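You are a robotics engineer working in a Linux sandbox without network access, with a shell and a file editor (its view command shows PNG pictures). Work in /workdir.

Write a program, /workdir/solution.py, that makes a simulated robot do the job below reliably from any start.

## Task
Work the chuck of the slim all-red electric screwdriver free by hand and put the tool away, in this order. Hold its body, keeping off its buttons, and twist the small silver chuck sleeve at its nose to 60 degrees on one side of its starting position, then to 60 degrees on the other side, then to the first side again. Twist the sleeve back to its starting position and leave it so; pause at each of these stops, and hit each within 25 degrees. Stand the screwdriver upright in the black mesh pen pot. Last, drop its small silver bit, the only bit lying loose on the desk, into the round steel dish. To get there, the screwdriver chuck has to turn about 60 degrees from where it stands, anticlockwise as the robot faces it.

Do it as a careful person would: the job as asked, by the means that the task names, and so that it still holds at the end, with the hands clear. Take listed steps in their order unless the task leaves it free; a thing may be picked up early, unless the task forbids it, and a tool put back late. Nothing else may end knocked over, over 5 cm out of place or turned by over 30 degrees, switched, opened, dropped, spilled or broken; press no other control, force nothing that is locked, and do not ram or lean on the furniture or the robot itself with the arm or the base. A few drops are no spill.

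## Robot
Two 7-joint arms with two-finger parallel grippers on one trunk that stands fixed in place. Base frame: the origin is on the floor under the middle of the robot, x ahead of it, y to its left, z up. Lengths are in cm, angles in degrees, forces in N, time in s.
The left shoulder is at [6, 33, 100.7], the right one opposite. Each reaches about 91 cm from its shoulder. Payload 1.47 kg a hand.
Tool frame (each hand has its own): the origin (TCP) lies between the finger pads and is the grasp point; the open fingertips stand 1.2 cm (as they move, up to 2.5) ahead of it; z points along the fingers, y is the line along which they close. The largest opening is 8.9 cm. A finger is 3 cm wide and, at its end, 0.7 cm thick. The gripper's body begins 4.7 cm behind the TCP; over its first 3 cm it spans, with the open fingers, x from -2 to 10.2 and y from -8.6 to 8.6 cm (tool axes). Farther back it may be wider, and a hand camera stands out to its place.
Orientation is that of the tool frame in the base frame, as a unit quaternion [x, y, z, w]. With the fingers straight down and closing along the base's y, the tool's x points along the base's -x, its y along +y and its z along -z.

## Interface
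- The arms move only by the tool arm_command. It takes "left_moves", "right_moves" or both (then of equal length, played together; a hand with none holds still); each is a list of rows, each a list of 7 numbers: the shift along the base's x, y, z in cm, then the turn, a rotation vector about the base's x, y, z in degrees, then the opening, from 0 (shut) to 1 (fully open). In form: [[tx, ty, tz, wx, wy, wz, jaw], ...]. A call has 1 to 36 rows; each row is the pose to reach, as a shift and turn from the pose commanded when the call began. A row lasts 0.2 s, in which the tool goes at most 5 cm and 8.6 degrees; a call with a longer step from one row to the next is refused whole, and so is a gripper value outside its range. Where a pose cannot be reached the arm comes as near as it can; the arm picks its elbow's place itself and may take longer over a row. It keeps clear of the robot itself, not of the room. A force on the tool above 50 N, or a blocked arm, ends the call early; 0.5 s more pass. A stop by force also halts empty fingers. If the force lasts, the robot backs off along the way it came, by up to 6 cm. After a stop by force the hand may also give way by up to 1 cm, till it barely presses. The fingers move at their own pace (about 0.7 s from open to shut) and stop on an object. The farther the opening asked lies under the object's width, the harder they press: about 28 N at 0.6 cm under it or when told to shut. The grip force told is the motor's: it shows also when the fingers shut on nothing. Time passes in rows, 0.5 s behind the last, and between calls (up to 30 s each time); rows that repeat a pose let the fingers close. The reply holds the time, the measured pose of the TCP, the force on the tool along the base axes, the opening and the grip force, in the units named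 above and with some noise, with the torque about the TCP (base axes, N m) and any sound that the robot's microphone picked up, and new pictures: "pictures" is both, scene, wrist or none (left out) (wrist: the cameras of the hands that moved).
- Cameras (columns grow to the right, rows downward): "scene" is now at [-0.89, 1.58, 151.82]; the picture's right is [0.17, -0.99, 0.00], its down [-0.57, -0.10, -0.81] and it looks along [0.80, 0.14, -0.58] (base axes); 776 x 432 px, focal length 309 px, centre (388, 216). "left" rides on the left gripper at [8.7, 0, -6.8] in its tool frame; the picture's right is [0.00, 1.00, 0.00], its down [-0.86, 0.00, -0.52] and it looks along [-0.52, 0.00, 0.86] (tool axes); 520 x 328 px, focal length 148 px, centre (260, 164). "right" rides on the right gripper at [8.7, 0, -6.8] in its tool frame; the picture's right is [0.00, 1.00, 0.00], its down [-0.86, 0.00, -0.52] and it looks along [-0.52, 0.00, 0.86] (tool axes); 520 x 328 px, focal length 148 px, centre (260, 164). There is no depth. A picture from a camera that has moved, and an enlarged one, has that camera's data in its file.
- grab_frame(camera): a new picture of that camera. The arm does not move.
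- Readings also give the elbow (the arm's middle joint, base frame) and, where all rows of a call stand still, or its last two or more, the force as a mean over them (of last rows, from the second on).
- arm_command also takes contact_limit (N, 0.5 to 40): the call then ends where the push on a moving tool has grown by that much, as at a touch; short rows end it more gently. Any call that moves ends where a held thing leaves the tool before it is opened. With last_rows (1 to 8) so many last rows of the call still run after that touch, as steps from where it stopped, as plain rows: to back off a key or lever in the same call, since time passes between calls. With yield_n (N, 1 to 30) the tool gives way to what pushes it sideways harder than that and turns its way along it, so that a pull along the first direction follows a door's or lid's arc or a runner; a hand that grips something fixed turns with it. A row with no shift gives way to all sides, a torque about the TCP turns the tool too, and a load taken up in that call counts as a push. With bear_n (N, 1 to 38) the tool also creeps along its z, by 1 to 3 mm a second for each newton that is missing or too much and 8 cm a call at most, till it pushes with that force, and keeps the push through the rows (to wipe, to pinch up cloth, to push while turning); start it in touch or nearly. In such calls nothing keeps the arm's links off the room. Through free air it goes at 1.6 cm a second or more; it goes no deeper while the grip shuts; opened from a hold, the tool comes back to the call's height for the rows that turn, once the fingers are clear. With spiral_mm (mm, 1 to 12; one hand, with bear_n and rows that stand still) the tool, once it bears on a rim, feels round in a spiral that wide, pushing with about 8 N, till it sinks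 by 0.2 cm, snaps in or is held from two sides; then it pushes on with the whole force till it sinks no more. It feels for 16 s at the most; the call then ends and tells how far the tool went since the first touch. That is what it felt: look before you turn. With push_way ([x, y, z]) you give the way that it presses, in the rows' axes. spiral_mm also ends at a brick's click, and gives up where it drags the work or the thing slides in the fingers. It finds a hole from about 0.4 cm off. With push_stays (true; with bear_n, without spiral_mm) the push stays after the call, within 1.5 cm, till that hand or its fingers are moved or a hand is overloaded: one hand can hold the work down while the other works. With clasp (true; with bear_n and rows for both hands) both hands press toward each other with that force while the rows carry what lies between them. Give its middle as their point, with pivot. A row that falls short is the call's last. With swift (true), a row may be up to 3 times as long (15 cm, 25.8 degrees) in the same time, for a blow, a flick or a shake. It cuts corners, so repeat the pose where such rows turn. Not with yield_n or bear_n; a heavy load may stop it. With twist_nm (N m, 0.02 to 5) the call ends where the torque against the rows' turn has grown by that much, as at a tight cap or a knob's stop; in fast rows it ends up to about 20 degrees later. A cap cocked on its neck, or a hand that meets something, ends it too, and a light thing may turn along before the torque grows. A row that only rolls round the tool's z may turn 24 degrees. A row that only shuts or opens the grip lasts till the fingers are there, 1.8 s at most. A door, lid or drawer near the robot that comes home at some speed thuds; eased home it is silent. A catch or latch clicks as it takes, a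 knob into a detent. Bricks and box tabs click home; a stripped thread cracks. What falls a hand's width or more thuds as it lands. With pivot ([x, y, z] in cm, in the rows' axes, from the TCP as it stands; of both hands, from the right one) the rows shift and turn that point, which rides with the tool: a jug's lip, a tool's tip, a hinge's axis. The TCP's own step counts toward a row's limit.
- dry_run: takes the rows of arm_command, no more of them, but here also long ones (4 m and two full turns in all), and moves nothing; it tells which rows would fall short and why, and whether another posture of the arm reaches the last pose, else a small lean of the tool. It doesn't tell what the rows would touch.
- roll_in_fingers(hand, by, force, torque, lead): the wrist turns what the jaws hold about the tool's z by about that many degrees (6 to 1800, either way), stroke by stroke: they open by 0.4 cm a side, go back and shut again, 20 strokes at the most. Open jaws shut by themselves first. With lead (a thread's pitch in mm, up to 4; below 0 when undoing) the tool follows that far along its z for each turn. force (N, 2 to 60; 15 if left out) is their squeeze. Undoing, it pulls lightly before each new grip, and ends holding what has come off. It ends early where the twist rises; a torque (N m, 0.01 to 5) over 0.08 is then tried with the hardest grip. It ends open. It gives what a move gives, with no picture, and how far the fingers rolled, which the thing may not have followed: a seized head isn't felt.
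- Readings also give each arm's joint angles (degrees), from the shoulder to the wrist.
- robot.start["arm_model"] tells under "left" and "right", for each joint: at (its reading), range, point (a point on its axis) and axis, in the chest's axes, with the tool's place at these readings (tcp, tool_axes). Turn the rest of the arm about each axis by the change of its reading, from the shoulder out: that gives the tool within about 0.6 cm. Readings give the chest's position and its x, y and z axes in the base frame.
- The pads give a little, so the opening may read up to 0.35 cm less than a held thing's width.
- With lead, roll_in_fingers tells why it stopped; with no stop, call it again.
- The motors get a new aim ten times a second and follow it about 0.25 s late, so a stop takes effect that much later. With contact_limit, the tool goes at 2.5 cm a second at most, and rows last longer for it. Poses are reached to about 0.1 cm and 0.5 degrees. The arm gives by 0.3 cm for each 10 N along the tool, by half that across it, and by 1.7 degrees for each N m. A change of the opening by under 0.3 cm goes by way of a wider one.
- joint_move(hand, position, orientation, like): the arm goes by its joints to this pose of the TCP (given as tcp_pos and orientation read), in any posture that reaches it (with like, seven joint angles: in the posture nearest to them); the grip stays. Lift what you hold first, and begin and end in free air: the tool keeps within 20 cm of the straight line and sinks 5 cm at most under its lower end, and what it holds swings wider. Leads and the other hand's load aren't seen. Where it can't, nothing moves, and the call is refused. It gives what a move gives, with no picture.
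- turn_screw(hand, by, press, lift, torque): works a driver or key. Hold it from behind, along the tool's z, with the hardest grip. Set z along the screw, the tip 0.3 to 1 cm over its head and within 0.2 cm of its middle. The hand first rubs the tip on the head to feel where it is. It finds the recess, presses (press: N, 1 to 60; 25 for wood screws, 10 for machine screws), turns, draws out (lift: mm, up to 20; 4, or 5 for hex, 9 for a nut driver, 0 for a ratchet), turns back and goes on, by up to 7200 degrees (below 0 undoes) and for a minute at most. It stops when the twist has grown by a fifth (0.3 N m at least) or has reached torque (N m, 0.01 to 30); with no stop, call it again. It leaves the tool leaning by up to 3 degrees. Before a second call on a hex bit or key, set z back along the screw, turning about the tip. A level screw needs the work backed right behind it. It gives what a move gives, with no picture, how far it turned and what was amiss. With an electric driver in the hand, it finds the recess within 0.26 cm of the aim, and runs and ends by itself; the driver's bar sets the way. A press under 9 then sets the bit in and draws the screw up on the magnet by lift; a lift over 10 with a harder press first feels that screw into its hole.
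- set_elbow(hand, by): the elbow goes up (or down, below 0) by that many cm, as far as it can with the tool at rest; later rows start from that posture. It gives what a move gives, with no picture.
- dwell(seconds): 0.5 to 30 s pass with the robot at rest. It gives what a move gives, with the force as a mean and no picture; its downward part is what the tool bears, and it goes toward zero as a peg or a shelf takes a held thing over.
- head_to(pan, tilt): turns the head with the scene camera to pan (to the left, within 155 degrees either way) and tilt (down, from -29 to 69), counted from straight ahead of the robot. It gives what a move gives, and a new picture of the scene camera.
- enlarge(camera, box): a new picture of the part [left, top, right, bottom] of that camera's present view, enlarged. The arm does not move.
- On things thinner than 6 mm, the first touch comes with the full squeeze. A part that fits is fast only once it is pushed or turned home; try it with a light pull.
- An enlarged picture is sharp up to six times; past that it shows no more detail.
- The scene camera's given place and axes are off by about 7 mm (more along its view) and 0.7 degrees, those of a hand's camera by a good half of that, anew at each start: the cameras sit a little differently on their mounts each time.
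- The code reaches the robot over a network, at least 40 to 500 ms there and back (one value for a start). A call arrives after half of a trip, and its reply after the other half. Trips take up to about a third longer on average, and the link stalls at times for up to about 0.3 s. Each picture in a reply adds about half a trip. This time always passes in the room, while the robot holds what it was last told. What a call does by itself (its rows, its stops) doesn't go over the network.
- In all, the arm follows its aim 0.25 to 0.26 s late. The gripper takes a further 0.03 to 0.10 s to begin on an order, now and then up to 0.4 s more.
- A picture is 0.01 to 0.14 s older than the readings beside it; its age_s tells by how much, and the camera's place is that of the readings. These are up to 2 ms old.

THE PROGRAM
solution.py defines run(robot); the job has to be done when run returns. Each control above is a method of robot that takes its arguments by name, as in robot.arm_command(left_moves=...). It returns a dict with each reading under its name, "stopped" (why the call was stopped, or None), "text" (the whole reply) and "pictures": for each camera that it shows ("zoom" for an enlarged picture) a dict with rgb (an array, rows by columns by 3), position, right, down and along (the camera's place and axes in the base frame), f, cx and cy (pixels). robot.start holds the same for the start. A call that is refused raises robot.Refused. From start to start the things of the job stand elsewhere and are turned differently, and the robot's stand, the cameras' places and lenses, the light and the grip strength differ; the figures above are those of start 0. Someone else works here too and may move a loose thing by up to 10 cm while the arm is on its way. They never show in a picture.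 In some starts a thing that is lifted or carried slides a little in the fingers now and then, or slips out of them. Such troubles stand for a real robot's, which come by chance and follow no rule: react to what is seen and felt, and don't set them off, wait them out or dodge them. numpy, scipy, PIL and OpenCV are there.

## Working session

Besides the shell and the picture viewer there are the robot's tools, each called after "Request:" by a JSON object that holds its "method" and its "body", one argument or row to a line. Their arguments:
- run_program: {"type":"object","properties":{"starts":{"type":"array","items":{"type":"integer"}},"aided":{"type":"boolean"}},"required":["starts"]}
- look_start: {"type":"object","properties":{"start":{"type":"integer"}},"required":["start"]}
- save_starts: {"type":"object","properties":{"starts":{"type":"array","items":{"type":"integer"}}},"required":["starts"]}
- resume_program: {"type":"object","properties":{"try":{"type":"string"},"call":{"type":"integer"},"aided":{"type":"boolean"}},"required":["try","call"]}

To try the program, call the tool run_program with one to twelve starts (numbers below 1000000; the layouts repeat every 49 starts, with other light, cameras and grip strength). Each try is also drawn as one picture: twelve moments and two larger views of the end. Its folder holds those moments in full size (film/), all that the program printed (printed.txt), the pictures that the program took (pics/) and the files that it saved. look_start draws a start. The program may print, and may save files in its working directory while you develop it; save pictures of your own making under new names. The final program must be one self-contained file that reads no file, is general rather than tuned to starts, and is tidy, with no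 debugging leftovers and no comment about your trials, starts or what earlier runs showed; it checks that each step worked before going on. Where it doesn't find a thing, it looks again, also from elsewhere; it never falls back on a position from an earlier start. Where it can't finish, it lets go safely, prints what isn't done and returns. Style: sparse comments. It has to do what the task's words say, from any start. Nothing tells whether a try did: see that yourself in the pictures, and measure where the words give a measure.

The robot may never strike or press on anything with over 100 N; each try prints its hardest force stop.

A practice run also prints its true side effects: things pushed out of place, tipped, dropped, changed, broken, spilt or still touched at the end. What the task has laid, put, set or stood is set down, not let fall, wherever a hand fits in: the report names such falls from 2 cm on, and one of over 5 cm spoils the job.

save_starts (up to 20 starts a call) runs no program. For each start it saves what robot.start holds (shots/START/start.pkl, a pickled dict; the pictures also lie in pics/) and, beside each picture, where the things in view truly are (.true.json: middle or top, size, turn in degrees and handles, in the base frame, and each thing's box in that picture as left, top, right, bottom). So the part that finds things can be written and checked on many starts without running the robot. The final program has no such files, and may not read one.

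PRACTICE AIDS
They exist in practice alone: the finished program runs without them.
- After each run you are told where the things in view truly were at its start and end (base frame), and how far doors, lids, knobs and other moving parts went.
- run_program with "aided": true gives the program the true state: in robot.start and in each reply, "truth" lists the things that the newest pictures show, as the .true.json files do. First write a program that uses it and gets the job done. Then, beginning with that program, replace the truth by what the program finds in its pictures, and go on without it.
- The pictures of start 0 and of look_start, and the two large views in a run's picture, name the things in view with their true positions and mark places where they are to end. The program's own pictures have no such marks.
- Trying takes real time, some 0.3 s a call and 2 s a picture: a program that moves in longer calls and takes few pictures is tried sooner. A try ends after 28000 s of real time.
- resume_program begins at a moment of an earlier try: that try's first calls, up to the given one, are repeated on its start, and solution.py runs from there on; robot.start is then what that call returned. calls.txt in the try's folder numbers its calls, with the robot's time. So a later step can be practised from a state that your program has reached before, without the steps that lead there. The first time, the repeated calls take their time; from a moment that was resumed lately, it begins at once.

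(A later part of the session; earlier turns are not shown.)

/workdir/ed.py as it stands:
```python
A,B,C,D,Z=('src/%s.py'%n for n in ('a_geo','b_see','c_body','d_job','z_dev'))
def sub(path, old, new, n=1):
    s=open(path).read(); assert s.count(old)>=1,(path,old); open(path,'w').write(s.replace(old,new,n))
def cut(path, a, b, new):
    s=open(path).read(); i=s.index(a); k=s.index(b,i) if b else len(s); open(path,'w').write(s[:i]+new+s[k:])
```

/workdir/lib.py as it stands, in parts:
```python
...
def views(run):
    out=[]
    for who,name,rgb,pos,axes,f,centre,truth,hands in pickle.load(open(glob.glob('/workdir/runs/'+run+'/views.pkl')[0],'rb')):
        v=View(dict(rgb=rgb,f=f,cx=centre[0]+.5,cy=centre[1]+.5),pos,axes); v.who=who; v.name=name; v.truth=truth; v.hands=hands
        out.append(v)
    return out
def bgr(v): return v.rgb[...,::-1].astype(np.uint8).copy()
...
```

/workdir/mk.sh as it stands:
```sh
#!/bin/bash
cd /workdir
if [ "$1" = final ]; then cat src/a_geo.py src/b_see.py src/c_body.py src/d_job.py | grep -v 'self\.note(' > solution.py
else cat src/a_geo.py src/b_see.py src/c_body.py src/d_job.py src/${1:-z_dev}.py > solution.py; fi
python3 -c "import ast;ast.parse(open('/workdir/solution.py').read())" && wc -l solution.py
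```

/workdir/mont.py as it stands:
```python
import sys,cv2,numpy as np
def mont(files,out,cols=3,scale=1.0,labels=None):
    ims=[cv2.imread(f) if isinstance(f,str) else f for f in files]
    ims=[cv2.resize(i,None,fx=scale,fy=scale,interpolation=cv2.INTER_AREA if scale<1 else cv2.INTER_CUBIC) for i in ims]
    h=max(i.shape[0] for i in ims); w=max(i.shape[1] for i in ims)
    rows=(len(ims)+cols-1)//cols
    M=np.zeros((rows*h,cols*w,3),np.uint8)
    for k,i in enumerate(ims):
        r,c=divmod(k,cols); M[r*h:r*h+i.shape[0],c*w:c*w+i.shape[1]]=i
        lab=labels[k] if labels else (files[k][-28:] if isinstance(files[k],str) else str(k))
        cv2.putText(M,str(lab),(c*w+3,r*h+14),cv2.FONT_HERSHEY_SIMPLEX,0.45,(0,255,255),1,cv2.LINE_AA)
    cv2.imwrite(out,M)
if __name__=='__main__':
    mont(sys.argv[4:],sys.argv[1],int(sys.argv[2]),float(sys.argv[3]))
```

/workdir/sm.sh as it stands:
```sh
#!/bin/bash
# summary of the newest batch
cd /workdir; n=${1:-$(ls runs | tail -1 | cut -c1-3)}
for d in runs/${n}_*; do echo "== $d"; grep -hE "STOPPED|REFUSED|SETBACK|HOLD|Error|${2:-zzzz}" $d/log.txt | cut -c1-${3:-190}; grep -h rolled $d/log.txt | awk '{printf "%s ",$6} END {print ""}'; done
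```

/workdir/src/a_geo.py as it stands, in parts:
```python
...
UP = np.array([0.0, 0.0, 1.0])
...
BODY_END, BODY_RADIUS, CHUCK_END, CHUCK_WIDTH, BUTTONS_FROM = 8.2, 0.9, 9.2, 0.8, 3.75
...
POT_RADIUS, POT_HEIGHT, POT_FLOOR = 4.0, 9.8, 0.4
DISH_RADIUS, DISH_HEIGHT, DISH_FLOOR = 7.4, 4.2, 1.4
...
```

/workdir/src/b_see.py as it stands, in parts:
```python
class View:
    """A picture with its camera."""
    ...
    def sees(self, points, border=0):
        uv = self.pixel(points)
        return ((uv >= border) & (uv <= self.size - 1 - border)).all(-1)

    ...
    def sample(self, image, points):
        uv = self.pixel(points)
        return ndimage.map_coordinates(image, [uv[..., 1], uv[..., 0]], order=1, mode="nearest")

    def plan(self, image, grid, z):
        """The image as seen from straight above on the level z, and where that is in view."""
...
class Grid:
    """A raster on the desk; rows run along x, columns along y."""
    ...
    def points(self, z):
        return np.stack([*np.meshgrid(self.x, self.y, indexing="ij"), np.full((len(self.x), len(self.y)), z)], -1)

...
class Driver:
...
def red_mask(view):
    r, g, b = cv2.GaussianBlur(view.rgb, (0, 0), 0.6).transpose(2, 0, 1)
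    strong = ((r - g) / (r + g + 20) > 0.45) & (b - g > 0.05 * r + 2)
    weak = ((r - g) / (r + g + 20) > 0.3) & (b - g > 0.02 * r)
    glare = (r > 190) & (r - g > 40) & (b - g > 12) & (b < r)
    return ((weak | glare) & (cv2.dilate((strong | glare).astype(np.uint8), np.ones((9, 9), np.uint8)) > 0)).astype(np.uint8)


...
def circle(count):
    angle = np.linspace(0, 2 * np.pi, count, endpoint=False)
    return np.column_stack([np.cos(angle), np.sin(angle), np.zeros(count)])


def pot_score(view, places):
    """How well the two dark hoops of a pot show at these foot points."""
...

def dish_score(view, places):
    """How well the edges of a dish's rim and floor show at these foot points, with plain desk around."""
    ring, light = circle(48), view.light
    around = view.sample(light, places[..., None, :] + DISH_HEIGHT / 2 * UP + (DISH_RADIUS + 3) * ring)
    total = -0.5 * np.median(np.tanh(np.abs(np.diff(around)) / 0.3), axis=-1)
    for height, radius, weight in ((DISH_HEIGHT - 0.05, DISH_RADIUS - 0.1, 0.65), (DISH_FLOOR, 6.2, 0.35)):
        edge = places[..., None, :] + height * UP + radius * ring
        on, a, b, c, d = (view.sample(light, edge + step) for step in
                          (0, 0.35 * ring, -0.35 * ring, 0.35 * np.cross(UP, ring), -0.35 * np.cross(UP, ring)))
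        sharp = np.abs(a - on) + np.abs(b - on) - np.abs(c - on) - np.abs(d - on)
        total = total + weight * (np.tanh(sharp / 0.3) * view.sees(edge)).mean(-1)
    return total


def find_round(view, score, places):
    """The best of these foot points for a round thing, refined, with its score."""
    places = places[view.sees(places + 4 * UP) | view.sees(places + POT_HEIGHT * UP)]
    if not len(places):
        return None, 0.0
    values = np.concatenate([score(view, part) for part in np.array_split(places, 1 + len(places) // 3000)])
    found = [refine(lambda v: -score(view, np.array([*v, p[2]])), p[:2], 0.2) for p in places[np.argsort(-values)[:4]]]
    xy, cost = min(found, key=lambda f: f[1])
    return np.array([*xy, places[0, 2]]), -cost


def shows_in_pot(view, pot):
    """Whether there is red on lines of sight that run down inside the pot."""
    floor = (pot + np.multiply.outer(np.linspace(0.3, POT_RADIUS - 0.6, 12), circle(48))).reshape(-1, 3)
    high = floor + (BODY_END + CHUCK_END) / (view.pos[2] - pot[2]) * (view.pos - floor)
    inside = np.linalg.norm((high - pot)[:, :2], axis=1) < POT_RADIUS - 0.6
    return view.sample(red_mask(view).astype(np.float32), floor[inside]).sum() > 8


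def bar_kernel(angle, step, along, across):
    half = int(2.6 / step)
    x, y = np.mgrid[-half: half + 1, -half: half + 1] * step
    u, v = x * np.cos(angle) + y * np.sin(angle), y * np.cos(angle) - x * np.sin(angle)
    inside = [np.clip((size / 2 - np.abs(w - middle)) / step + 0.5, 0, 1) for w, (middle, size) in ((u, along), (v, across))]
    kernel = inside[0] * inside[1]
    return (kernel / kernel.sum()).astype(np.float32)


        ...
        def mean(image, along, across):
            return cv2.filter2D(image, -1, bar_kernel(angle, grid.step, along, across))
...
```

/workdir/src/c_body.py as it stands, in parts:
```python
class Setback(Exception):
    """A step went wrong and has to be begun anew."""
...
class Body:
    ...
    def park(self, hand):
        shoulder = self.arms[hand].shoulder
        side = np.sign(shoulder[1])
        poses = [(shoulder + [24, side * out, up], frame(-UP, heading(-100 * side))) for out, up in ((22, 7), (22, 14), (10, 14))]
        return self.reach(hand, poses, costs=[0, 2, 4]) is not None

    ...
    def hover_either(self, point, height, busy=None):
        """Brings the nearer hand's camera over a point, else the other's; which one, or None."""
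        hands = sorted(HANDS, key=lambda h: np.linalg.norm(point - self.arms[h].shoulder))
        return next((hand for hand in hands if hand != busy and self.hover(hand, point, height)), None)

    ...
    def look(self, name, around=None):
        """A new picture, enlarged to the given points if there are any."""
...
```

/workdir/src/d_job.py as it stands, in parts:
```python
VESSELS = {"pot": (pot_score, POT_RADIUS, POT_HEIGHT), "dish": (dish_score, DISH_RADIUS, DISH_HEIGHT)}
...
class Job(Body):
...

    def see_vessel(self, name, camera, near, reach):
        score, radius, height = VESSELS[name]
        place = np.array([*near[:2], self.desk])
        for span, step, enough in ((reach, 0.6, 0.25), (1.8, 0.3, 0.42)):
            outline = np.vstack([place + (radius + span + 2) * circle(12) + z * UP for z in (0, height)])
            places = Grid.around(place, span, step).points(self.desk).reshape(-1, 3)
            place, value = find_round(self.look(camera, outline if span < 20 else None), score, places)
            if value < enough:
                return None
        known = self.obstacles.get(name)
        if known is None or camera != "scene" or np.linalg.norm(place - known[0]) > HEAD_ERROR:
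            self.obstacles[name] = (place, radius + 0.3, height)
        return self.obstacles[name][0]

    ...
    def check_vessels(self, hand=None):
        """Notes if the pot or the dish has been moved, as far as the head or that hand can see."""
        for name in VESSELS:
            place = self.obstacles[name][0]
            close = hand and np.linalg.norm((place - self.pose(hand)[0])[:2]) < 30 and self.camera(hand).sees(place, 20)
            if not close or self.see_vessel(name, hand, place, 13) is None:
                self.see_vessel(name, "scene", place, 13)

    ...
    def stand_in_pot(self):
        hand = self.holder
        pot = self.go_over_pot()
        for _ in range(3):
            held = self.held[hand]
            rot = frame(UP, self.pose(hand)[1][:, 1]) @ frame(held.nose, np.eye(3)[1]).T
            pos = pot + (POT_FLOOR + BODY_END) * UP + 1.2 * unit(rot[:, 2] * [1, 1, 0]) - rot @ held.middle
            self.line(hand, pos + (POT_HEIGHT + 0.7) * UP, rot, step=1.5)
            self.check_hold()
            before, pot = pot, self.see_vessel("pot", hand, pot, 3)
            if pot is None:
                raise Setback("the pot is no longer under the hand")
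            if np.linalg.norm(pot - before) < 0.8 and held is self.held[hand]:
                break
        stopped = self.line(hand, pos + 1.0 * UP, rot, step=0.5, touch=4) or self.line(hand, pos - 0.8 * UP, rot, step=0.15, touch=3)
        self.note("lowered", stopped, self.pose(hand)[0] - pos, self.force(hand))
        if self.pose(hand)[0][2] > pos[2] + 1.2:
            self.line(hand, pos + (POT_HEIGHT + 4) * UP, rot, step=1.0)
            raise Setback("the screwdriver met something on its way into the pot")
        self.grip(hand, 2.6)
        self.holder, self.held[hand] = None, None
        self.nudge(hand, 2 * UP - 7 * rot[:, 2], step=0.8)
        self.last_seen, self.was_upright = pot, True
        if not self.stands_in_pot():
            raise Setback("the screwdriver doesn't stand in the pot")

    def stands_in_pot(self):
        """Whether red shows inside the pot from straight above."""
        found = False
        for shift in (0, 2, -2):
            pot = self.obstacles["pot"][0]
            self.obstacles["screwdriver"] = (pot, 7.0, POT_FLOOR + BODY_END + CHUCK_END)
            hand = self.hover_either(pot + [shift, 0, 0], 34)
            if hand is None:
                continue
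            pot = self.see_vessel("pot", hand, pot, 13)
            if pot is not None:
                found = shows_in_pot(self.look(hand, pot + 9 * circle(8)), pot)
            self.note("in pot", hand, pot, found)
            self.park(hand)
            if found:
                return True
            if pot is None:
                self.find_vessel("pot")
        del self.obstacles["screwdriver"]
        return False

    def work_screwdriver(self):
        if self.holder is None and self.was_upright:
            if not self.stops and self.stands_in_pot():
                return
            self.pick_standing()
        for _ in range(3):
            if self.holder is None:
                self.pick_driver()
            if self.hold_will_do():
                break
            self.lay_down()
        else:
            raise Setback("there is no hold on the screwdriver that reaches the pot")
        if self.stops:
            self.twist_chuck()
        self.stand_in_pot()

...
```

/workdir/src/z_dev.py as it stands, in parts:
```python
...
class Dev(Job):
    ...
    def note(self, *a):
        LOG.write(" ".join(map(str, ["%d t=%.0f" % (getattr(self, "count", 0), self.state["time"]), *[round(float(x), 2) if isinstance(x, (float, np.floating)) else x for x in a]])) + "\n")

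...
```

View /workdir/m.png

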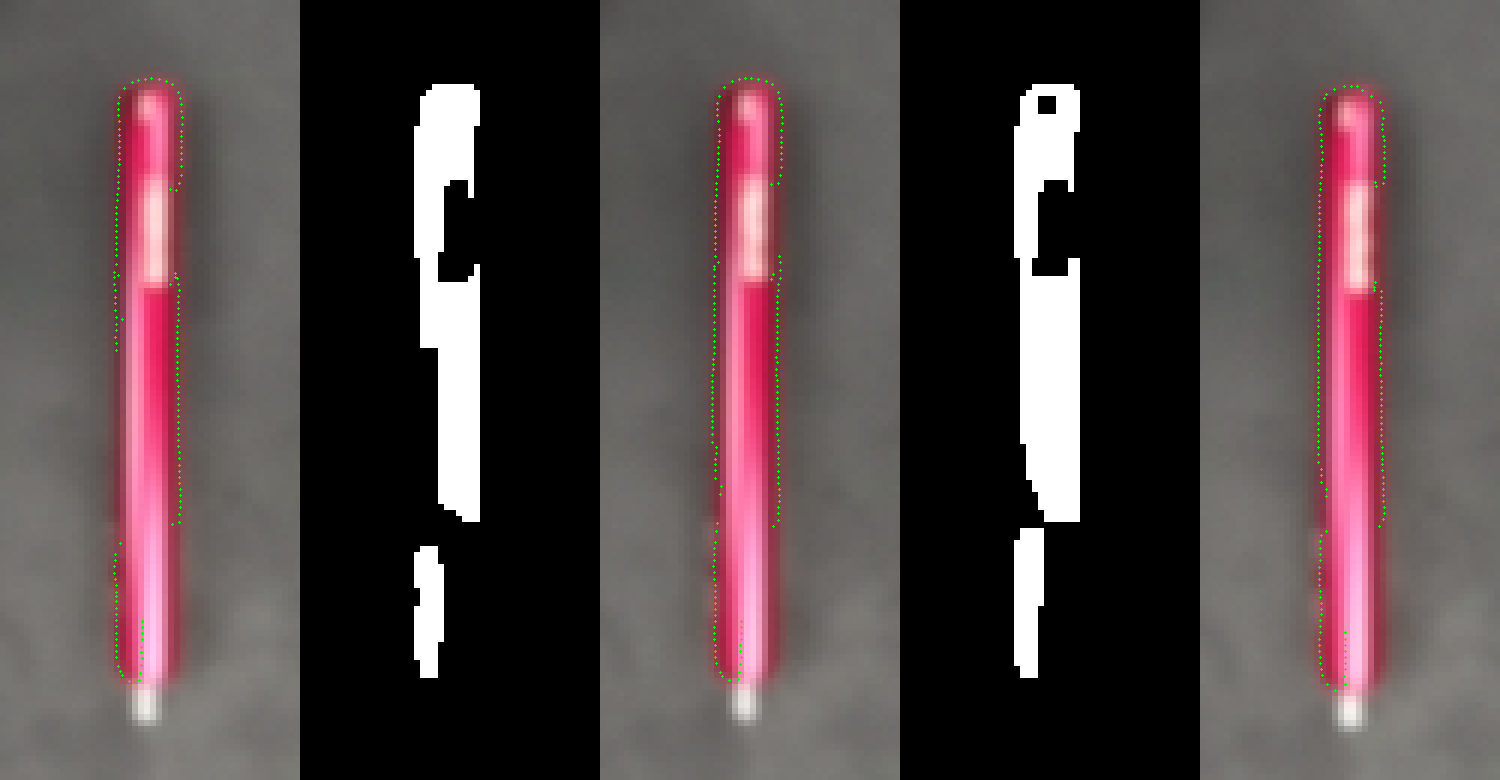

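```bash
cd /workdir && cat > /tmp/v.py <<'EOF'
exec(open('/workdir/lib.py').read())
ims=[];lab=[]
for r in ('030_start45','030_start2'):
    vs=views(r); n=0
    for v in vs:
        if v.name!='scene' and 'see_vessel' in v.who[-1] and 'pen pot' in v.truth:
            c=np.array(v.truth['pen pot']['centre']); 
            if np.linalg.norm((v.pos-c)[:2])<4 and v.pos[2]>105 and n<3:
                n+=1; foot=np.array([*c[:2],75.0])
                ims.append(bgr(v)); lab.append('%.2f'%pot_score(v,foot)); print(v.pos-foot, v.f)
    del vs
mont(ims,'m.png',3,1.0,lab)
EOF
python3 /tmp/v.py
```

```text
[ 0.02  0.38 33.99] 209.4
[ 2.04  0.3  34.02] 202.3
[-1.96  0.36 33.97] 216.4
[-0.07  0.24 33.94] 249.5
[ 1.96  0.31 34.02] 201.7
[-2.04  0.27 34.03] 215.9
```

View /workdir/m.png

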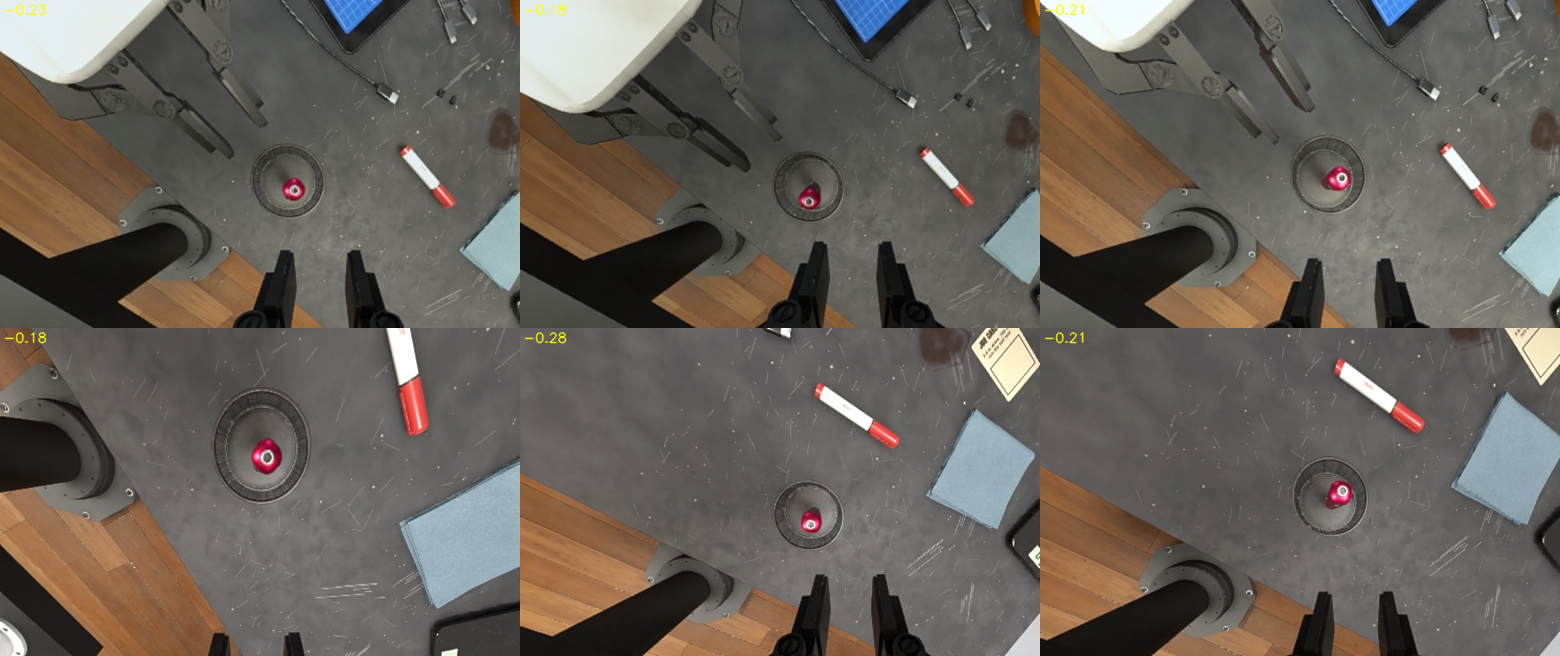

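```bash
cd /workdir && cat > /tmp/e3.py <<'EOF'
exec(open('ed.py').read())
cut(B, 'def dish_score', 'def find_round', '''def ring_score(view, places, rings):
    """How well level rings, given as (height, radius, weight), show as edges over these foot points."""
    ring, total = circle(48), 0
    for height, radius, weight in rings:
        edge = places[..., None, :] + height * UP + radius * ring
        on, a, b, c, d = (view.sample(view.light, edge + step) for step in
                          (0, 0.35 * ring, -0.35 * ring, 0.35 * np.cross(UP, ring), -0.35 * np.cross(UP, ring)))
        sharp = np.abs(a - on) + np.abs(b - on) - np.abs(c - on) - np.abs(d - on)
        total = total + weight * (np.tanh(sharp / 0.3) * view.sees(edge)).mean(-1)
    return total


def pot_top_score(view, places):
    """The like of pot_score for a view from straight above, where the hoops aren't dark."""
    return ring_score(view, places, ((POT_HEIGHT, POT_RADIUS - 0.05, 0.6), (POT_FLOOR, POT_RADIUS - 0.2, 0.4)))


def dish_score(view, places):
    """How well the edges of a dish's rim and floor show at these foot points, with plain desk around."""
    around = view.sample(view.light, places[..., None, :] + DISH_HEIGHT / 2 * UP + (DISH_RADIUS + 3) * circle(48))
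    clutter = np.median(np.tanh(np.abs(np.diff(around)) / 0.3), axis=-1)
    return ring_score(view, places, ((DISH_HEIGHT - 0.05, DISH_RADIUS - 0.1, 0.65), (DISH_FLOOR, 6.2, 0.35))) - 0.5 * clutter


''')
EOF
python3 /tmp/e3.py; cat > /tmp/v.py <<'EOF'
exec(open('/workdir/lib.py').read())
keep=[]
for r in ('030_start45','030_start2','030_start43','030_start44','030_start46','030_start48'):
    vs=views(r); n=0
    for v in vs:
        if v.name!='scene' and 'see_vessel' in v.who[-1] and 'pen pot' in v.truth:
            c=np.array(v.truth['pen pot']['centre']); 
            if np.linalg.norm((v.pos-c)[:2])<4 and v.pos[2]>105 and n<3:
                n+=1; foot=np.array([*c[:2],75.0])
                pl=Grid.around(foot,13,0.4).points(75.0).reshape(-1,3)
                p,val=find_round(v,pot_top_score,pl)
                far=pl[np.linalg.norm(pl-foot,axis=1)>2]
                p2,val2=find_round(v,pot_top_score,far)
                print(r,(p-foot)[:2],round(val,2),'| next',(p2-foot)[:2],round(val2,2), shows_in_pot(v,p))
                keep.append((v.rgb.astype(np.uint8),v.pos,v.axes,v.f,v.centre,foot))
    del vs
pickle.dump(keep,open('top_cache.pkl','wb'))
EOF
python3 /tmp/v.py
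```

```text
030_start45 [0.31 0.13] 0.6 | next [ -5.77 -12.3 ] 0.24 True
030_start45 [0.25 0.06] 0.66 | next [-2.44  0.81] 0.25 True
030_start45 [-0.17  0.04] 0.67 | next [2.53 0.82] 0.25 True
030_start2 [0.3  0.31] 0.73 | next [-0.83  1.81] 0.28 True
030_start2 [ 0.28 -0.03] 0.63 | next [-1.39  1.82] 0.28 True
030_start2 [ 0.02 -0.03] 0.67 | next [2.17 1.84] 0.26 True
030_start43 [-0.3   0.14] 0.68 | next [-8.46  1.7 ] 0.24 True
030_start43 [-0.31  0.04] 0.64 | next [-0.32  0.04] 0.64 True
030_start43 [0.08 0.21] 0.7 | next [-2.44  1.01] 0.28 True
030_start44 [ 0.14 -0.01] 0.64 | next [ -5.77 -11.14] 0.23 True
030_start44 [ 0.23 -0.01] 0.65 | next [-2.52  0.19] 0.33 True
030_start44 [ 0.18 -0.04] 0.65 | next [2.63 0.21] 0.32 True
030_start46 [0.11 0.07] 0.66 | next [ 3.88 -0.62] 0.2 True
030_start46 [0.23 0.02] 0.55 | next [-13.25  -5.67] 0.28 True
030_start46 [0.01 0.03] 0.53 | next [-13.35  -4.18] 0.23 True
030_start48 [ 0.22 -0.05] 0.65 | next [-0.01  0.39] 0.57 True
030_start48 [ 0.16 -0.09] 0.67 | next [-1.77  0.89] 0.3 True
030_start48 [-0.12 -0.06] 0.71 | next [2.56 1.77] 0.19 True
```

```bash
cd /workdir && cat > /tmp/e4.py <<'EOF'
exec(open('ed.py').read())
sub(D, '''    def see_vessel(self, name, camera, near, reach):
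        score, radius, height = VESSELS[name]
''', '''    def see_vessel(self, name, camera, near, reach, score=None):
        usual, radius, height = VESSELS[name]
''')
sub(D, 'outline if span < 20 else None), score, places)', 'outline if span < 20 else None), score or usual, places)')
cut(D, '''        self.last_seen, self.was_upright = pot, True''', '    def work_screwdriver', '''        self.last_seen, self.was_upright = pot, True
        self.expect_in_pot()
        self.park(hand)
        if not self.stands_in_pot():
            raise Setback("the screwdriver doesn't stand in the pot")

    def expect_in_pot(self):
        self.obstacles["screwdriver"] = (self.obstacles["pot"][0], 7.0, POT_FLOOR + BODY_END + CHUCK_END)

    def stands_in_pot(self):
        """Whether red shows inside the pot from straight above."""
        for shift in (0, 2, -2):
            self.expect_in_pot()
            hand = self.hover_either(self.obstacles["pot"][0] + [shift, 0, 0], 34)
            if hand:
                pot = self.see_vessel("pot", hand, self.obstacles["pot"][0], 11, pot_top_score)
                found = pot is not None and shows_in_pot(self.look(hand, pot + 9 * circle(8)), pot)
                self.note("in pot", hand, pot, found)
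                self.park(hand)
                if found:
                    return True
            self.check_vessels()
        del self.obstacles["screwdriver"]
        return False

''')
sub(B, 'circle(48))).reshape(-1, 3)\n    high', 'circle(48))).reshape(-1, 3)\n    high')
sub(B, 'np.linspace(0.3, POT_RADIUS - 0.6, 12)', 'np.linspace(0.3, POT_RADIUS - 0.9, 12)')
sub(B, 'axis=1) < POT_RADIUS - 0.6', 'axis=1) < POT_RADIUS - 0.9')
sub(Z, '''    def see_vessel(self, name, camera, near, reach):
        p = super().see_vessel(name, camera, near, reach)''', '''    def see_vessel(self, name, camera, near, reach, *a):
        p = super().see_vessel(name, camera, near, reach, *a)''')
EOF
python3 /tmp/e4.py; ./mk.sh; cat > /tmp/v.py <<'EOF'
exec(open('/workdir/lib.py').read())
rng=np.random.default_rng(0)
for rgb,pos,axes,f,centre,foot in pickle.load(open('top_cache.pkl','rb')):
    v=View(dict(rgb=rgb,f=f,cx=centre[0]+.5,cy=centre[1]+.5),pos,axes); out=[]
    for k in range(5):
        pl=Grid.around(foot+rng.normal(0,1,3),11,0.6).points(75.0).reshape(-1,3)
        p,val=find_round(v,pot_top_score,pl); out.append('%.2f/%.2f'%(np.linalg.norm(p-foot),val))
    print(out, shows_in_pot(v,p))
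EOF
python3 /tmp/v.py
```

```text
1770 solution.py
['0.34/0.60', '0.33/0.60', '0.13/0.58', '0.34/0.60', '0.13/0.58'] True
['0.30/0.66', '0.29/0.66', '0.30/0.66', '0.29/0.66', '0.29/0.66'] True
['0.17/0.67', '0.18/0.67', '0.17/0.67', '0.18/0.67', '0.17/0.67'] True
['0.43/0.73', '0.42/0.73', '0.42/0.73', '0.42/0.73', '0.32/0.68'] True
['0.28/0.63', '0.16/0.60', '0.28/0.63', '0.28/0.63', '0.28/0.63'] True
['0.04/0.67', '0.08/0.67', '0.08/0.67', '0.01/0.66', '0.08/0.67'] True
['0.34/0.68', '0.34/0.68', '0.34/0.68', '0.34/0.68', '0.33/0.68'] True
['0.32/0.64', '0.32/0.64', '0.32/0.64', '0.32/0.64', '0.32/0.64'] True
['0.22/0.70', '0.22/0.70', '0.22/0.70', '0.22/0.70', '0.22/0.70'] True
['0.14/0.64', '0.14/0.64', '0.14/0.64', '0.14/0.64', '0.15/0.64'] True
['0.23/0.65', '0.23/0.65', '0.23/0.65', '0.23/0.65', '0.23/0.65'] True
['0.18/0.65', '0.18/0.65', '0.18/0.65', '0.18/0.65', '0.19/0.65'] True
['0.13/0.66', '0.12/0.66', '0.13/0.66', '0.13/0.66', '0.13/0.66'] True
['0.18/0.55', '0.20/0.55', '0.19/0.55', '0.18/0.55', '0.21/0.55'] True
['0.11/0.52', '0.04/0.53', '0.04/0.53', '0.04/0.53', '0.04/0.53'] False
['0.16/0.63', '0.18/0.63', '0.18/0.63', '0.23/0.65', '0.16/0.63'] True
['0.27/0.65', '0.18/0.67', '0.18/0.67', '0.18/0.67', '0.19/0.67'] True
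['0.37/0.60', '0.13/0.71', '0.13/0.71', '0.13/0.71', '0.13/0.71'] True
```

```bash
cd /workdir && cat > /tmp/v.py <<'EOF'
exec(open('/workdir/lib.py').read())
ims=[]
for rgb,pos,axes,f,centre,foot in pickle.load(open('top_cache.pkl','rb'))[6:]:
    v=View(dict(rgb=rgb,f=f,cx=centre[0]+.5,cy=centre[1]+.5),pos,axes)
    g=Grid.around(foot,7,0.06); im=v.plan(v.rgb,g,75.0)[0][...,::-1].astype(np.uint8).copy(); m=v.plan(red_mask(v).astype(np.float32),g,75.0)[0]>0.5
    cs=cv2.findContours(m.astype(np.uint8),cv2.RETR_LIST,cv2.CHAIN_APPROX_NONE)[0]; cv2.drawContours(im,cs,-1,(0,255,0),1)
    cv2.circle(im,(im.shape[1]//2,im.shape[0]//2),int(3.1/0.06),(255,255,0),1); ims.append(im)
mont(ims,'m.png',6,1.0)
EOF
python3 /tmp/v.py
```

```text
(no output)
```

View /workdir/m.png

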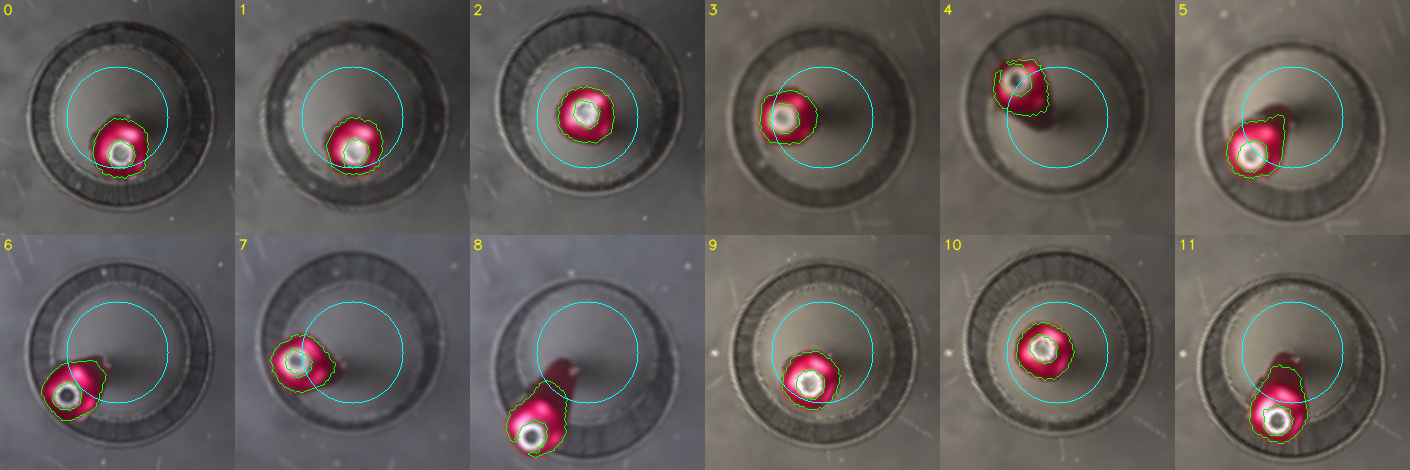

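```bash
cd /workdir && cat > /tmp/e5.py <<'EOF'
exec(open('ed.py').read())
sub(B, '''    return view.sample(red_mask(view).astype(np.float32), floor[inside]).sum() > 8''', '''    r, g, b = (view.sample(colour, floor[inside]) for colour in view.rgb.transpose(2, 0, 1))
    return (((r - g) / (r + g + 20) > 0.22) & (b > g)).sum() > 8''')
EOF
python3 /tmp/e5.py; ./mk.sh; cat > /tmp/v.py <<'EOF'
exec(open('/workdir/lib.py').read())
src=open('src/b_see.py').read(); i=src.index('def shows_in_pot'); exec(src[i:src.index('def bar_kernel')].replace('.sum() > 8','.sum()'))
for rgb,pos,axes,f,centre,foot in pickle.load(open('top_cache.pkl','rb')):
    v=View(dict(rgb=rgb,f=f,cx=centre[0]+.5,cy=centre[1]+.5),pos,axes)
    print(shows_in_pot(v,foot),end=' ')
EOF
python3 /tmp/v.py
```

```text
1771 solution.py
200 138 181 200 213 173 156 159 174 128 94 109 65 61 44 154 204 106 
```

Request:
{"method": "run_program", "body": {
  "starts": [43,44,45,46,48,2],
  "aided": true
}}

```text
start 43: the program ran to its end; ended at 242 s after 138 calls; force stops 0; side effects: none; picture: runs/031_start43/film.png
truly, at the start (base frame, cm): red electric screwdriver middle [59.0, -10.9, 75.9], turned 146.0 degrees; pen pot top [59.5, -28.4, 75.4], turned 52.0 degrees; dish top [60.3, 48.0, 76.4], turned -135.0 degrees; pen pot middle [59.5, -28.4, 79.9], turned 52.0 degrees; marker pen middle [77.5, -26.0, 75.9], turned -84.0 degrees; steel parts dish middle [60.3, 48.0, 77.1], turned -135.0 degrees
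truly, at the end (base frame, cm): red electric screwdriver middle [60.4, -28.9, 83.6], turned -92.0 degrees; fitted cross bit middle [59.6, 47.7, 76.6], turned -62.0 degrees; dish top [60.3, 48.0, 76.4], turned -135.0 degrees; steel parts dish middle [60.3, 48.0, 77.1], turned -135.0 degrees
truly, parts that move: screwdriver chuck turns from 0 (shut) to 360 (open) degrees: 0 at the start, -59.2 to 60.6 on the way, 1.3 at the end; screwdriver tighten button slides from 0 (shut) to 1 (open) mm: -0 at the start, -0 to -0 on the way, -0 at the end; screwdriver loosen button slides from 0 (shut) to 1 (open) mm: -0 at the start, -0 to -0 on the way, -0 at the end; keyboard second shift key slides from 0 (shut) to 3 (open) mm: -0 at the start, -0 to -0 on the way, -0 at the end; keyboard enter key slides from 0 (shut) to 3 (open) mm: -0 at the start, -0 to -0 on the way, -0 at the end; mouse menu button slides from 0 (shut) to 1 (open) mm: -0 at the start, -0 to -0 on the way, -0 at the end; mouse wheel turns from 0 (shut) to 360 (open) degrees: 0 at the start, 0 to 0 on the way, 0 at the end; mouse main button slides from 0 (shut) to 1 (open) mm: -0 at the start, -0 to -0 on the way, -0 at the end
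The chuck is worked free, the screwdriver stands in the pot and the bit lies in the dish.

start 44: the program ran to its end; ended at 205 s after 167 calls; force stops 0; side effects: none; picture: runs/031_start44/film.png
truly, at the start (base frame, cm): red electric screwdriver middle [66.9, -5.7, 75.9], turned 115.0 degrees; pen pot top [58.8, -23.3, 75.4], turned 91.0 degrees; dish top [59.3, 43.6, 76.4], turned 67.0 degrees; pen pot middle [58.8, -23.3, 79.9], turned 91.0 degrees; steel parts dish middle [59.3, 43.6, 77.1], turned 67.0 degrees
truly, at the end (base frame, cm): red electric screwdriver middle [59.0, -24.0, 83.6], turned -95.0 degrees; fitted cross bit middle [59.2, 43.2, 76.6], turned -60.0 degrees; dish top [59.3, 43.6, 76.4], turned 67.0 degrees; steel parts dish middle [59.3, 43.6, 77.1], turned 67.0 degrees
truly, parts that move: screwdriver chuck turns from 0 (shut) to 360 (open) degrees: 0 at the start, -59.9 to 60.7 on the way, 0.6 at the end; keyboard down arrow key slides from 0 (shut) to 3 (open) mm: -0 at the start, -0 to -0 on the way, -0 at the end; keyboard right arrow key slides from 0 (shut) to 3 (open) mm: -0 at the start, -0 to -0 on the way, -0 at the end; keyboard space key slides from 0 (shut) to 3 (open) mm: -0 at the start, -0 to -0 on the way, -0 at the end; keyboard second shift key slides from 0 (shut) to 3 (open) mm: -0 at the start, -0 to -0 on the way, -0 at the end; keyboard up arrow key slides from 0 (shut) to 3 (open) mm: -0 at the start, -0 to -0 on the way, -0 at the end; keyboard page down key slides from 0 (shut) to 3 (open) mm: -0 at the start, -0 to -0 on the way, -0 at the end; keyboard enter key slides from 0 (shut) to 3 (open) mm: -0 at the start, -0 to -0 on the way, -0 at the end
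Setback: the screwdriver slipped out.
The chuck is worked free, the screwdriver stands in the pot and the bit lies in the dish.

start 45: the program ran to its end; ended at 182 s after 142 calls; force stops 0; side effects: none; picture: runs/031_start45/film.png
truly, at the start (base frame, cm): red electric screwdriver middle [52.6, 0.5, 75.9], turned 102.0 degrees; pen pot top [54.9, -16.3, 75.4], turned 125.0 degrees; dish top [54.4, 28.6, 76.4], turned 54.0 degrees; steel parts dish middle [54.4, 28.6, 77.1], turned 54.0 degrees; pen pot middle [54.9, -16.3, 79.9], turned 125.0 degrees; drive adapter cable middle [70.7, 33.3, 75.5]
truly, at the end (base frame, cm): red electric screwdriver middle [54.8, -16.9, 83.6], turned -138.0 degrees; pen pot top [54.7, -16.0, 75.4], turned 125.0 degrees; fitted cross bit middle [53.7, 28.2, 76.6], turned -62.0 degrees; dish top [54.4, 28.6, 76.4], turned 54.0 degrees
truly, parts that move: screwdriver chuck turns from 0 (shut) to 360 (open) degrees: 0 at the start, -59.8 to 60 on the way, -0 at the end; keyboard space key slides from 0 (shut) to 3 (open) mm: -0 at the start, -0 to -0 on the way, -0 at the end; keyboard alt key slides from 0 (shut) to 3 (open) mm: -0 at the start, -0 to -0 on the way, -0 at the end; keyboard left arrow key slides from 0 (shut) to 3 (open) mm: -0 at the start, -0 to -0 on the way, -0 at the end; keyboard sys key slides from 0 (shut) to 3 (open) mm: -0 at the start, -0 to -0 on the way, -0 at the end; keyboard b key slides from 0 (shut) to 3 (open) mm: -0 at the start, -0 to -0 on the way, -0 at the end; keyboard v key slides from 0 (shut) to 3 (open) mm: -0 at the start, -0 to -0 on the way, -0 at the end; keyboard down arrow key slides from 0 (shut) to 3 (open) mm: -0 at the start,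 -0 to -0 on the way, -0 at the end
The chuck is worked free, the screwdriver stands in the pot and the bit lies in the dish.

start 46: the program ran to its end; ended at 195 s after 144 calls; force stops 0; side effects: none; picture: runs/031_start46/film.png
truly, at the start (base frame, cm): red electric screwdriver middle [61.3, 9.6, 75.9], turned -149.0 degrees; pen pot top [64.1, -11.6, 75.4], turned -97.0 degrees; dish top [67.2, 47.1, 76.4], turned 102.0 degrees; pen pot middle [64.1, -11.6, 79.9], turned -97.0 degrees
truly, at the end (base frame, cm): red electric screwdriver middle [62.9, -10.4, 82.9], turned 129.0 degrees; pen pot top [63.9, -11.3, 75.4], turned -98.0 degrees; fitted cross bit middle [65.0, 47.5, 76.6], turned -60.0 degrees; dish top [67.2, 47.1, 76.4], turned 102.0 degrees
truly, parts that move: screwdriver chuck turns from 0 (shut) to 360 (open) degrees: 0 at the start, -60.4 to 59.6 on the way, 0.1 at the end; screwdriver tighten button slides from 0 (shut) to 1 (open) mm: -0 at the start, -0 to -0 on the way, -0 at the end; screwdriver loosen button slides from 0 (shut) to 1 (open) mm: -0 at the start, -0 to -0 on the way, -0 at the end; keyboard second shift key slides from 0 (shut) to 3 (open) mm: -0 at the start, -0 to -0 on the way, -0 at the end; keyboard enter key slides from 0 (shut) to 3 (open) mm: -0 at the start, -0 to -0 on the way, -0 at the end; keyboard backspace key slides from 0 (shut) to 3 (open) mm: -0 at the start, -0 to -0 on the way, -0 at the end; keyboard space key slides from 0 (shut) to 3 (open) mm: -0 at the start, -0 to -0 on the way, -0 at the end; keyboard right arrow key slides from 0 (shut) to 3 (open) mm: -0 at the start, -0 to -0 on the way, -0 at the end
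The chuck is worked free, the screwdriver stands in the pot and the bit lies in the dish.

start 48: the program ran to its end; ended at 305 s after 212 calls; force stops 0; side effects: none; picture: runs/031_start48/film.png
truly, at the start (base frame, cm): red electric screwdriver middle [58.7, -4.0, 75.9], turned -109.0 degrees; pen pot top [66.5, -20.5, 75.4], turned -90.0 degrees; dish top [60.4, 39.7, 76.4], turned 96.0 degrees; pen pot middle [66.5, -20.5, 79.9], turned -90.0 degrees; steel parts dish middle [60.4, 39.7, 77.1], turned 96.0 degrees
truly, at the end (base frame, cm): fitted cross bit middle [60.3, 39.9, 76.6], turned 120.0 degrees; dish top [60.2, 40.1, 76.4], turned 97.0 degrees
truly, parts that move: screwdriver chuck turns from 0 (shut) to 360 (open) degrees: 0 at the start, -60.1 to 60.3 on the way, 0.3 at the end; screwdriver tighten button slides from 0 (shut) to 1 (open) mm: -0 at the start, -0 to -0 on the way, -0 at the end; screwdriver loosen button slides from 0 (shut) to 1 (open) mm: -0 at the start, -0 to -0 on the way, -0 at the end; keyboard second shift key slides from 0 (shut) to 3 (open) mm: -0 at the start, -0 to -0 on the way, -0 at the end; keyboard enter key slides from 0 (shut) to 3 (open) mm: -0 at the start, -0 to -0 on the way, -0 at the end; keyboard backslash key slides from 0 (shut) to 3 (open) mm: -0 at the start, -0 to -0 on the way, -0 at the end; mouse menu button slides from 0 (shut) to 1 (open) mm: -0 at the start, -0 to -0 on the way, -0 at the end; keyboard right arrow key slides from 0 (shut) to 3 (open) mm: -0 at the start, -0 to -0 on the way, -0 at the end
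Setback: the screwdriver slipped out.
Setback: the left arm was stopped (left hand): the held thing left the tool; the commanded pose is now the measured one.
The chuck is worked free, the screwdriver stands in the pot and the bit lies in the dish.

start 2: the program ran to its end; ended at 171 s after 140 calls; force stops 0; side effects: none; picture: runs/031_start2/film.png
truly, at the start (base frame, cm): red electric screwdriver middle [60.1, -4.2, 75.9], turned 170.0 degrees; pen pot top [62.1, -27.5, 75.4], turned -93.0 degrees; dish top [53.4, 36.1, 76.4], turned -74.0 degrees; pen pot middle [62.1, -27.5, 79.9], turned -93.0 degrees; steel parts dish middle [53.4, 36.1, 77.1], turned -74.0 degrees; marker pen middle [77.5, -26.0, 75.9], turned -84.0 degrees
truly, at the end (base frame, cm): red electric screwdriver middle [62.4, -27.9, 83.6], turned -58.0 degrees; pen pot top [62.1, -27.4, 75.4], turned -94.0 degrees; fitted cross bit middle [53.4, 35.4, 76.6], turned -62.0 degrees; dish top [53.4, 36.1, 76.4], turned -74.0 degrees; steel parts dish middle [53.4, 36.1, 77.1], turned -74.0 degrees
truly, parts that move: screwdriver chuck turns from 0 (shut) to 360 (open) degrees: 0 at the start, -60.2 to 60 on the way, 0.1 at the end; screwdriver tighten button slides from 0 (shut) to 1 (open) mm: -0 at the start, -0 to -0 on the way, -0 at the end; screwdriver loosen button slides from 0 (shut) to 1 (open) mm: -0 at the start, -0 to -0 on the way, -0 at the end; keyboard right arrow key slides from 0 (shut) to 3 (open) mm: -0 at the start, -0 to -0 on the way, -0 at the end; keyboard second shift key slides from 0 (shut) to 3 (open) mm: -0 at the start, -0 to -0 on the way, -0 at the end; keyboard enter key slides from 0 (shut) to 3 (open) mm: -0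 at the start, -0 to -0 on the way, -0 at the end; mouse menu button slides from 0 (shut) to 1 (open) mm: -0 at the start, -0 to -0 on the way, -0 at the end; mouse wheel turns from 0 (shut) to 360 (open) degrees: 0 at the start, 0 to 0 on the way, 0 at the end
The chuck is worked free, the screwdriver stands in the pot and the bit lies in the dish.
```

```bash
cd /workdir && ./sm.sh 031 'TRUTH|DROP|lay|standing|in pot|END|lowered' 170; echo; sed -n '/rolled/,$p' runs/031_start46/log.txt | tail -n +5 | head -24 | cut -c1-170
```

```text
== runs/031_start2
93 t=115 lowered True [-0.01  0.05 -0.18] [ 0.1  0.6 -0.1]
102 t=127 in pot right [ 62.48 -27.44  74.98] True
139 t=168 END ('red elect', [62.4, -27.9, 83.6], 90) ('pen pot', [62.1, -27.4, 79.9], 0) ('fitted cr', [53.4, 35.4, 76.6], 90) ('steel par', [53.4, 36.1, 77.1], 0)
59.5 -60.2 59.9 0.0 
== runs/031_start43
91 t=160 lowered True [ 0.06  0.01 -0.02] [0.1 0.3 0.2]
101 t=177 in pot right [ 59.25 -28.38  75.  ] True
137 t=238 END ('red elect', [60.4, -28.9, 83.6], 90) ('pen pot', [59.4, -28.4, 79.9], 0) ('fitted cr', [59.6, 47.7, 76.6], 90) ('steel par', [60.3, 48.0, 77.1], 0)
60.1 -59.1 60.4 1.3 
== runs/031_start44
37 t=36 SETBACK the screwdriver slipped out [('left', 0.0, array([66.08, -4.1 , 81.05])), ('right', 8.88, array([ 30.04, -54.99, 107.74]))]
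40 t=38 TRUTH ('red elect', [66.8, -5.8, 75.9], 0, 116.0) ('fitted cr', [56.6, 15.0, 75.2], 90, -90.0)
122 t=147 lowered True [ 0.1   0.02 -0.11] [-0.1  0.6  0.3]
130 t=161 in pot right [ 59.1  -23.12  75.01] True
166 t=202 END ('red elect', [59.0, -24.0, 83.6], 90) ('pen pot', [58.8, -23.3, 79.9], 0) ('fitted cr', [59.2, 43.2, 76.6], 90) ('steel par', [59.3, 43.6, 77.1], 0)
60.7 -59.9 60.2 0.5 
== runs/031_start45
88 t=109 HOLD MOVED 0.51 {'middle': array([ 0.17, -0.03,  2.72]), 'nose': array([-0.85,  0.01, -0.52])}
96 t=119 lowered True [ 0.05 -0.08  0.41] [ 0.2 -0.5  0.4]
104 t=132 in pot right [ 54.99 -15.96  75.02] True
141 t=179 END ('red elect', [54.8, -16.9, 83.6], 90) ('pen pot', [54.7, -16.0, 79.9], 0) ('fitted cr', [53.7, 28.2, 76.6], 90) ('steel par', [54.4, 28.6, 77.1], 0)
60.0 -59.8 59.7 -0.1 
== runs/031_start46
88 t=115 HOLD MOVED 1.07 {'middle': array([ 0.02, -0.02,  2.51]), 'nose': array([-0.89, -0.01, -0.47])}
96 t=125 lowered True [ 0.02 -0.06  0.51] [-0.8 -0.4  1. ]
106 t=140 in pot right [ 64.13 -11.2   75.  ] True
143 t=192 END ('red elect', [62.9, -10.4, 82.9], 121) ('pen pot', [63.9, -11.3, 79.9], 0) ('fitted cr', [65.0, 47.5, 76.6], 90) ('steel par', [67.2, 47.1, 77.1], 0)
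59.5 -60.3 59.6 0.1 
== runs/031_start48
40 t=52 STOPPED arm_command stopped in row 5 (right hand): the held thing left the tool; the commanded pose is now the measured one
40 t=52 SETBACK the screwdriver slipped out [('left', 8.87, array([ 29.98,  54.97, 107.67])), ('right', 0.0, array([58.08, -5.75, 80.99]))]
43 t=54 TRUTH ('red elect', [58.7, -4.1, 75.9], 0, -109.0) ('fitted cr', [61.6, 15.0, 75.2], 90, -90.0)
126 t=183 lowered True [-0.05 -0.05 -0.18] [ 0.9 -1.3  0.3]
136 t=197 in pot right [ 66.33 -20.5   75.  ] True
161 t=233 STOPPED joint_move stopped (left hand): the held thing left the tool; the commanded pose is now the measured one
161 t=233 SETBACK the left arm was stopped (left hand): the held thing left the tool; the commanded pose is now the measured one [('left', 2.31, array([60.08, 39.19, 84.6
164 t=235 TRUTH ('red elect', [67.0, -19.9, 83.6], 90, -90.0) ('fitted cr', [62.8, 31.3, 75.2], 90, 121.0)
211 t=301 END ('red elect', [67.0, -19.9, 83.6], 90) ('pen pot', [66.5, -20.5, 79.9], 0) ('fitted cr', [60.3, 39.9, 76.6], 90) ('steel par', [60.2, 40.1, 77.1], 0)
60.3 -60.0 60.3 0.3 

78 t=108 hold w=1.77 mid [-0.08  0.04 -0.01]
79 t=108 see pot scene None
81 t=108 carry 2
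84 t=112 hold w=1.77 mid [-0.09  0.15 -0.1 ]
86 t=112 see pot right [-0.28  0.46]
88 t=115 HOLD MOVED 1.07 {'middle': array([ 0.02, -0.02,  2.51]), 'nose': array([-0.89, -0.01, -0.47])}
88 t=115 hold w=1.77 mid [-0.05  0.01  0.37]
90 t=115 see pot right [-0.14  0.22]
92 t=117 hold w=1.77 mid [-0.11  0.11  0.35]
94 t=117 see pot right [-0.21  0.15]
96 t=125 lowered True [ 0.02 -0.06  0.51] [-0.8 -0.4  1. ]
105 t=140 see pot right [0.23 0.1 ]
106 t=140 in pot right [ 64.13 -11.2   75.  ] True
114 t=146 see_bit scene [-1.78  0.4   0.01]
120 t=158 see_bit left [-0.1  -0.21  0.01]
125 t=162 aside [-0. -0.  0.]
130 t=172 bit shut [ 0.01 -0.08  0.13] 2.8 [-0.8 -1.2  1.9]
134 t=176 see dish left [-0.02  0.04]
136 t=183 dish touch True [-0.02  0.07  0.03] 2.8
141 t=190 cpu 16.17
143 t=192 END ('red elect', [62.9, -10.4, 82.9], 121) ('pen pot', [63.9, -11.3, 79.9], 0) ('fitted cr', [65.0, 47.5, 76.6], 90) ('steel par', [67.2, 47.1, 77.1], 0)
```

```bash
cd /workdir && grep -l "HOLD MOVED" runs/*/log.txt | xargs grep -L DROP | tr '\n' ' '; cat > /tmp/v.py <<'EOF'
exec(open('/workdir/lib.py').read())
vs=views('031_start46')
for v in vs:
    if 'check_hold' in v.who[-1]:
        t=v.truth['red electric screwdriver']; pos,rot,w=v.hands[v.name]
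        print(t, (np.array(t['centre'])-pos)@rot)
EOF
python3 /tmp/v.py; grep -h END runs/*/log.txt | sed -E "s/.*red elect', \[[^]]*\], ([0-9]+)\).*/\1/" | sort -n | uniq -c
```

```text
runs/017_start19/log.txt runs/018_start24/log.txt runs/018_start33/log.txt runs/020_start8/log.txt runs/025_start25/log.txt runs/025_start30/log.txt runs/030_start46/log.txt runs/031_start45/log.txt runs/031_start46/log.txt {'name': 'red electric screwdriver', 'centre': [61.3, 9.7, 79.0], 'size': [16.4, 1.8, 1.8], 'yaw': -149.0, 'tilt': 0, 'foot_top_z': [78.1, 79.9]} [ 0.3  -0.01  2.75]
{'name': 'red electric screwdriver', 'centre': [60.0, 5.0, 84.2], 'size': [16.4, 1.8, 1.8], 'yaw': 43.0, 'tilt': 90, 'foot_top_z': [76.0, 92.4]} [ 0.32 -0.01  2.76]
{'name': 'red electric screwdriver', 'centre': [60.0, 5.0, 84.2], 'size': [16.4, 1.8, 1.8], 'yaw': -76.0, 'tilt': 90, 'foot_top_z': [76.0, 92.4]} [ 0.32 -0.01  2.81]
{'name': 'red electric screwdriver', 'centre': [62.0, -8.9, 96.5], 'size': [16.4, 1.8, 1.8], 'yaw': 126.0, 'tilt': 91, 'foot_top_z': [88.2, 104.7]} [ 0.2  -0.04  2.83]
{'name': 'red electric screwdriver', 'centre': [64.7, -12.2, 94.2], 'size': [16.4, 1.8, 1.8], 'yaw': 146.0, 'tilt': 91, 'foot_top_z': [85.9, 102.4]} [0.31 0.01 2.75]
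{'name': 'red electric screwdriver', 'centre': [64.8, -12.4, 93.7], 'size': [16.4, 1.8, 1.8], 'yaw': 125.0, 'tilt': 97, 'foot_top_z': [85.4, 101.9]} [ 0.26 -0.01  2.81]
      4 0
      1 84
     57 90
      1 121
      3 180
      1 1249 t=393 END ('fitted cr', [56.8, 27.2, 76.6], -60.0) ('steel par', [56.8, 26.9, 77.1], 93.0)
```

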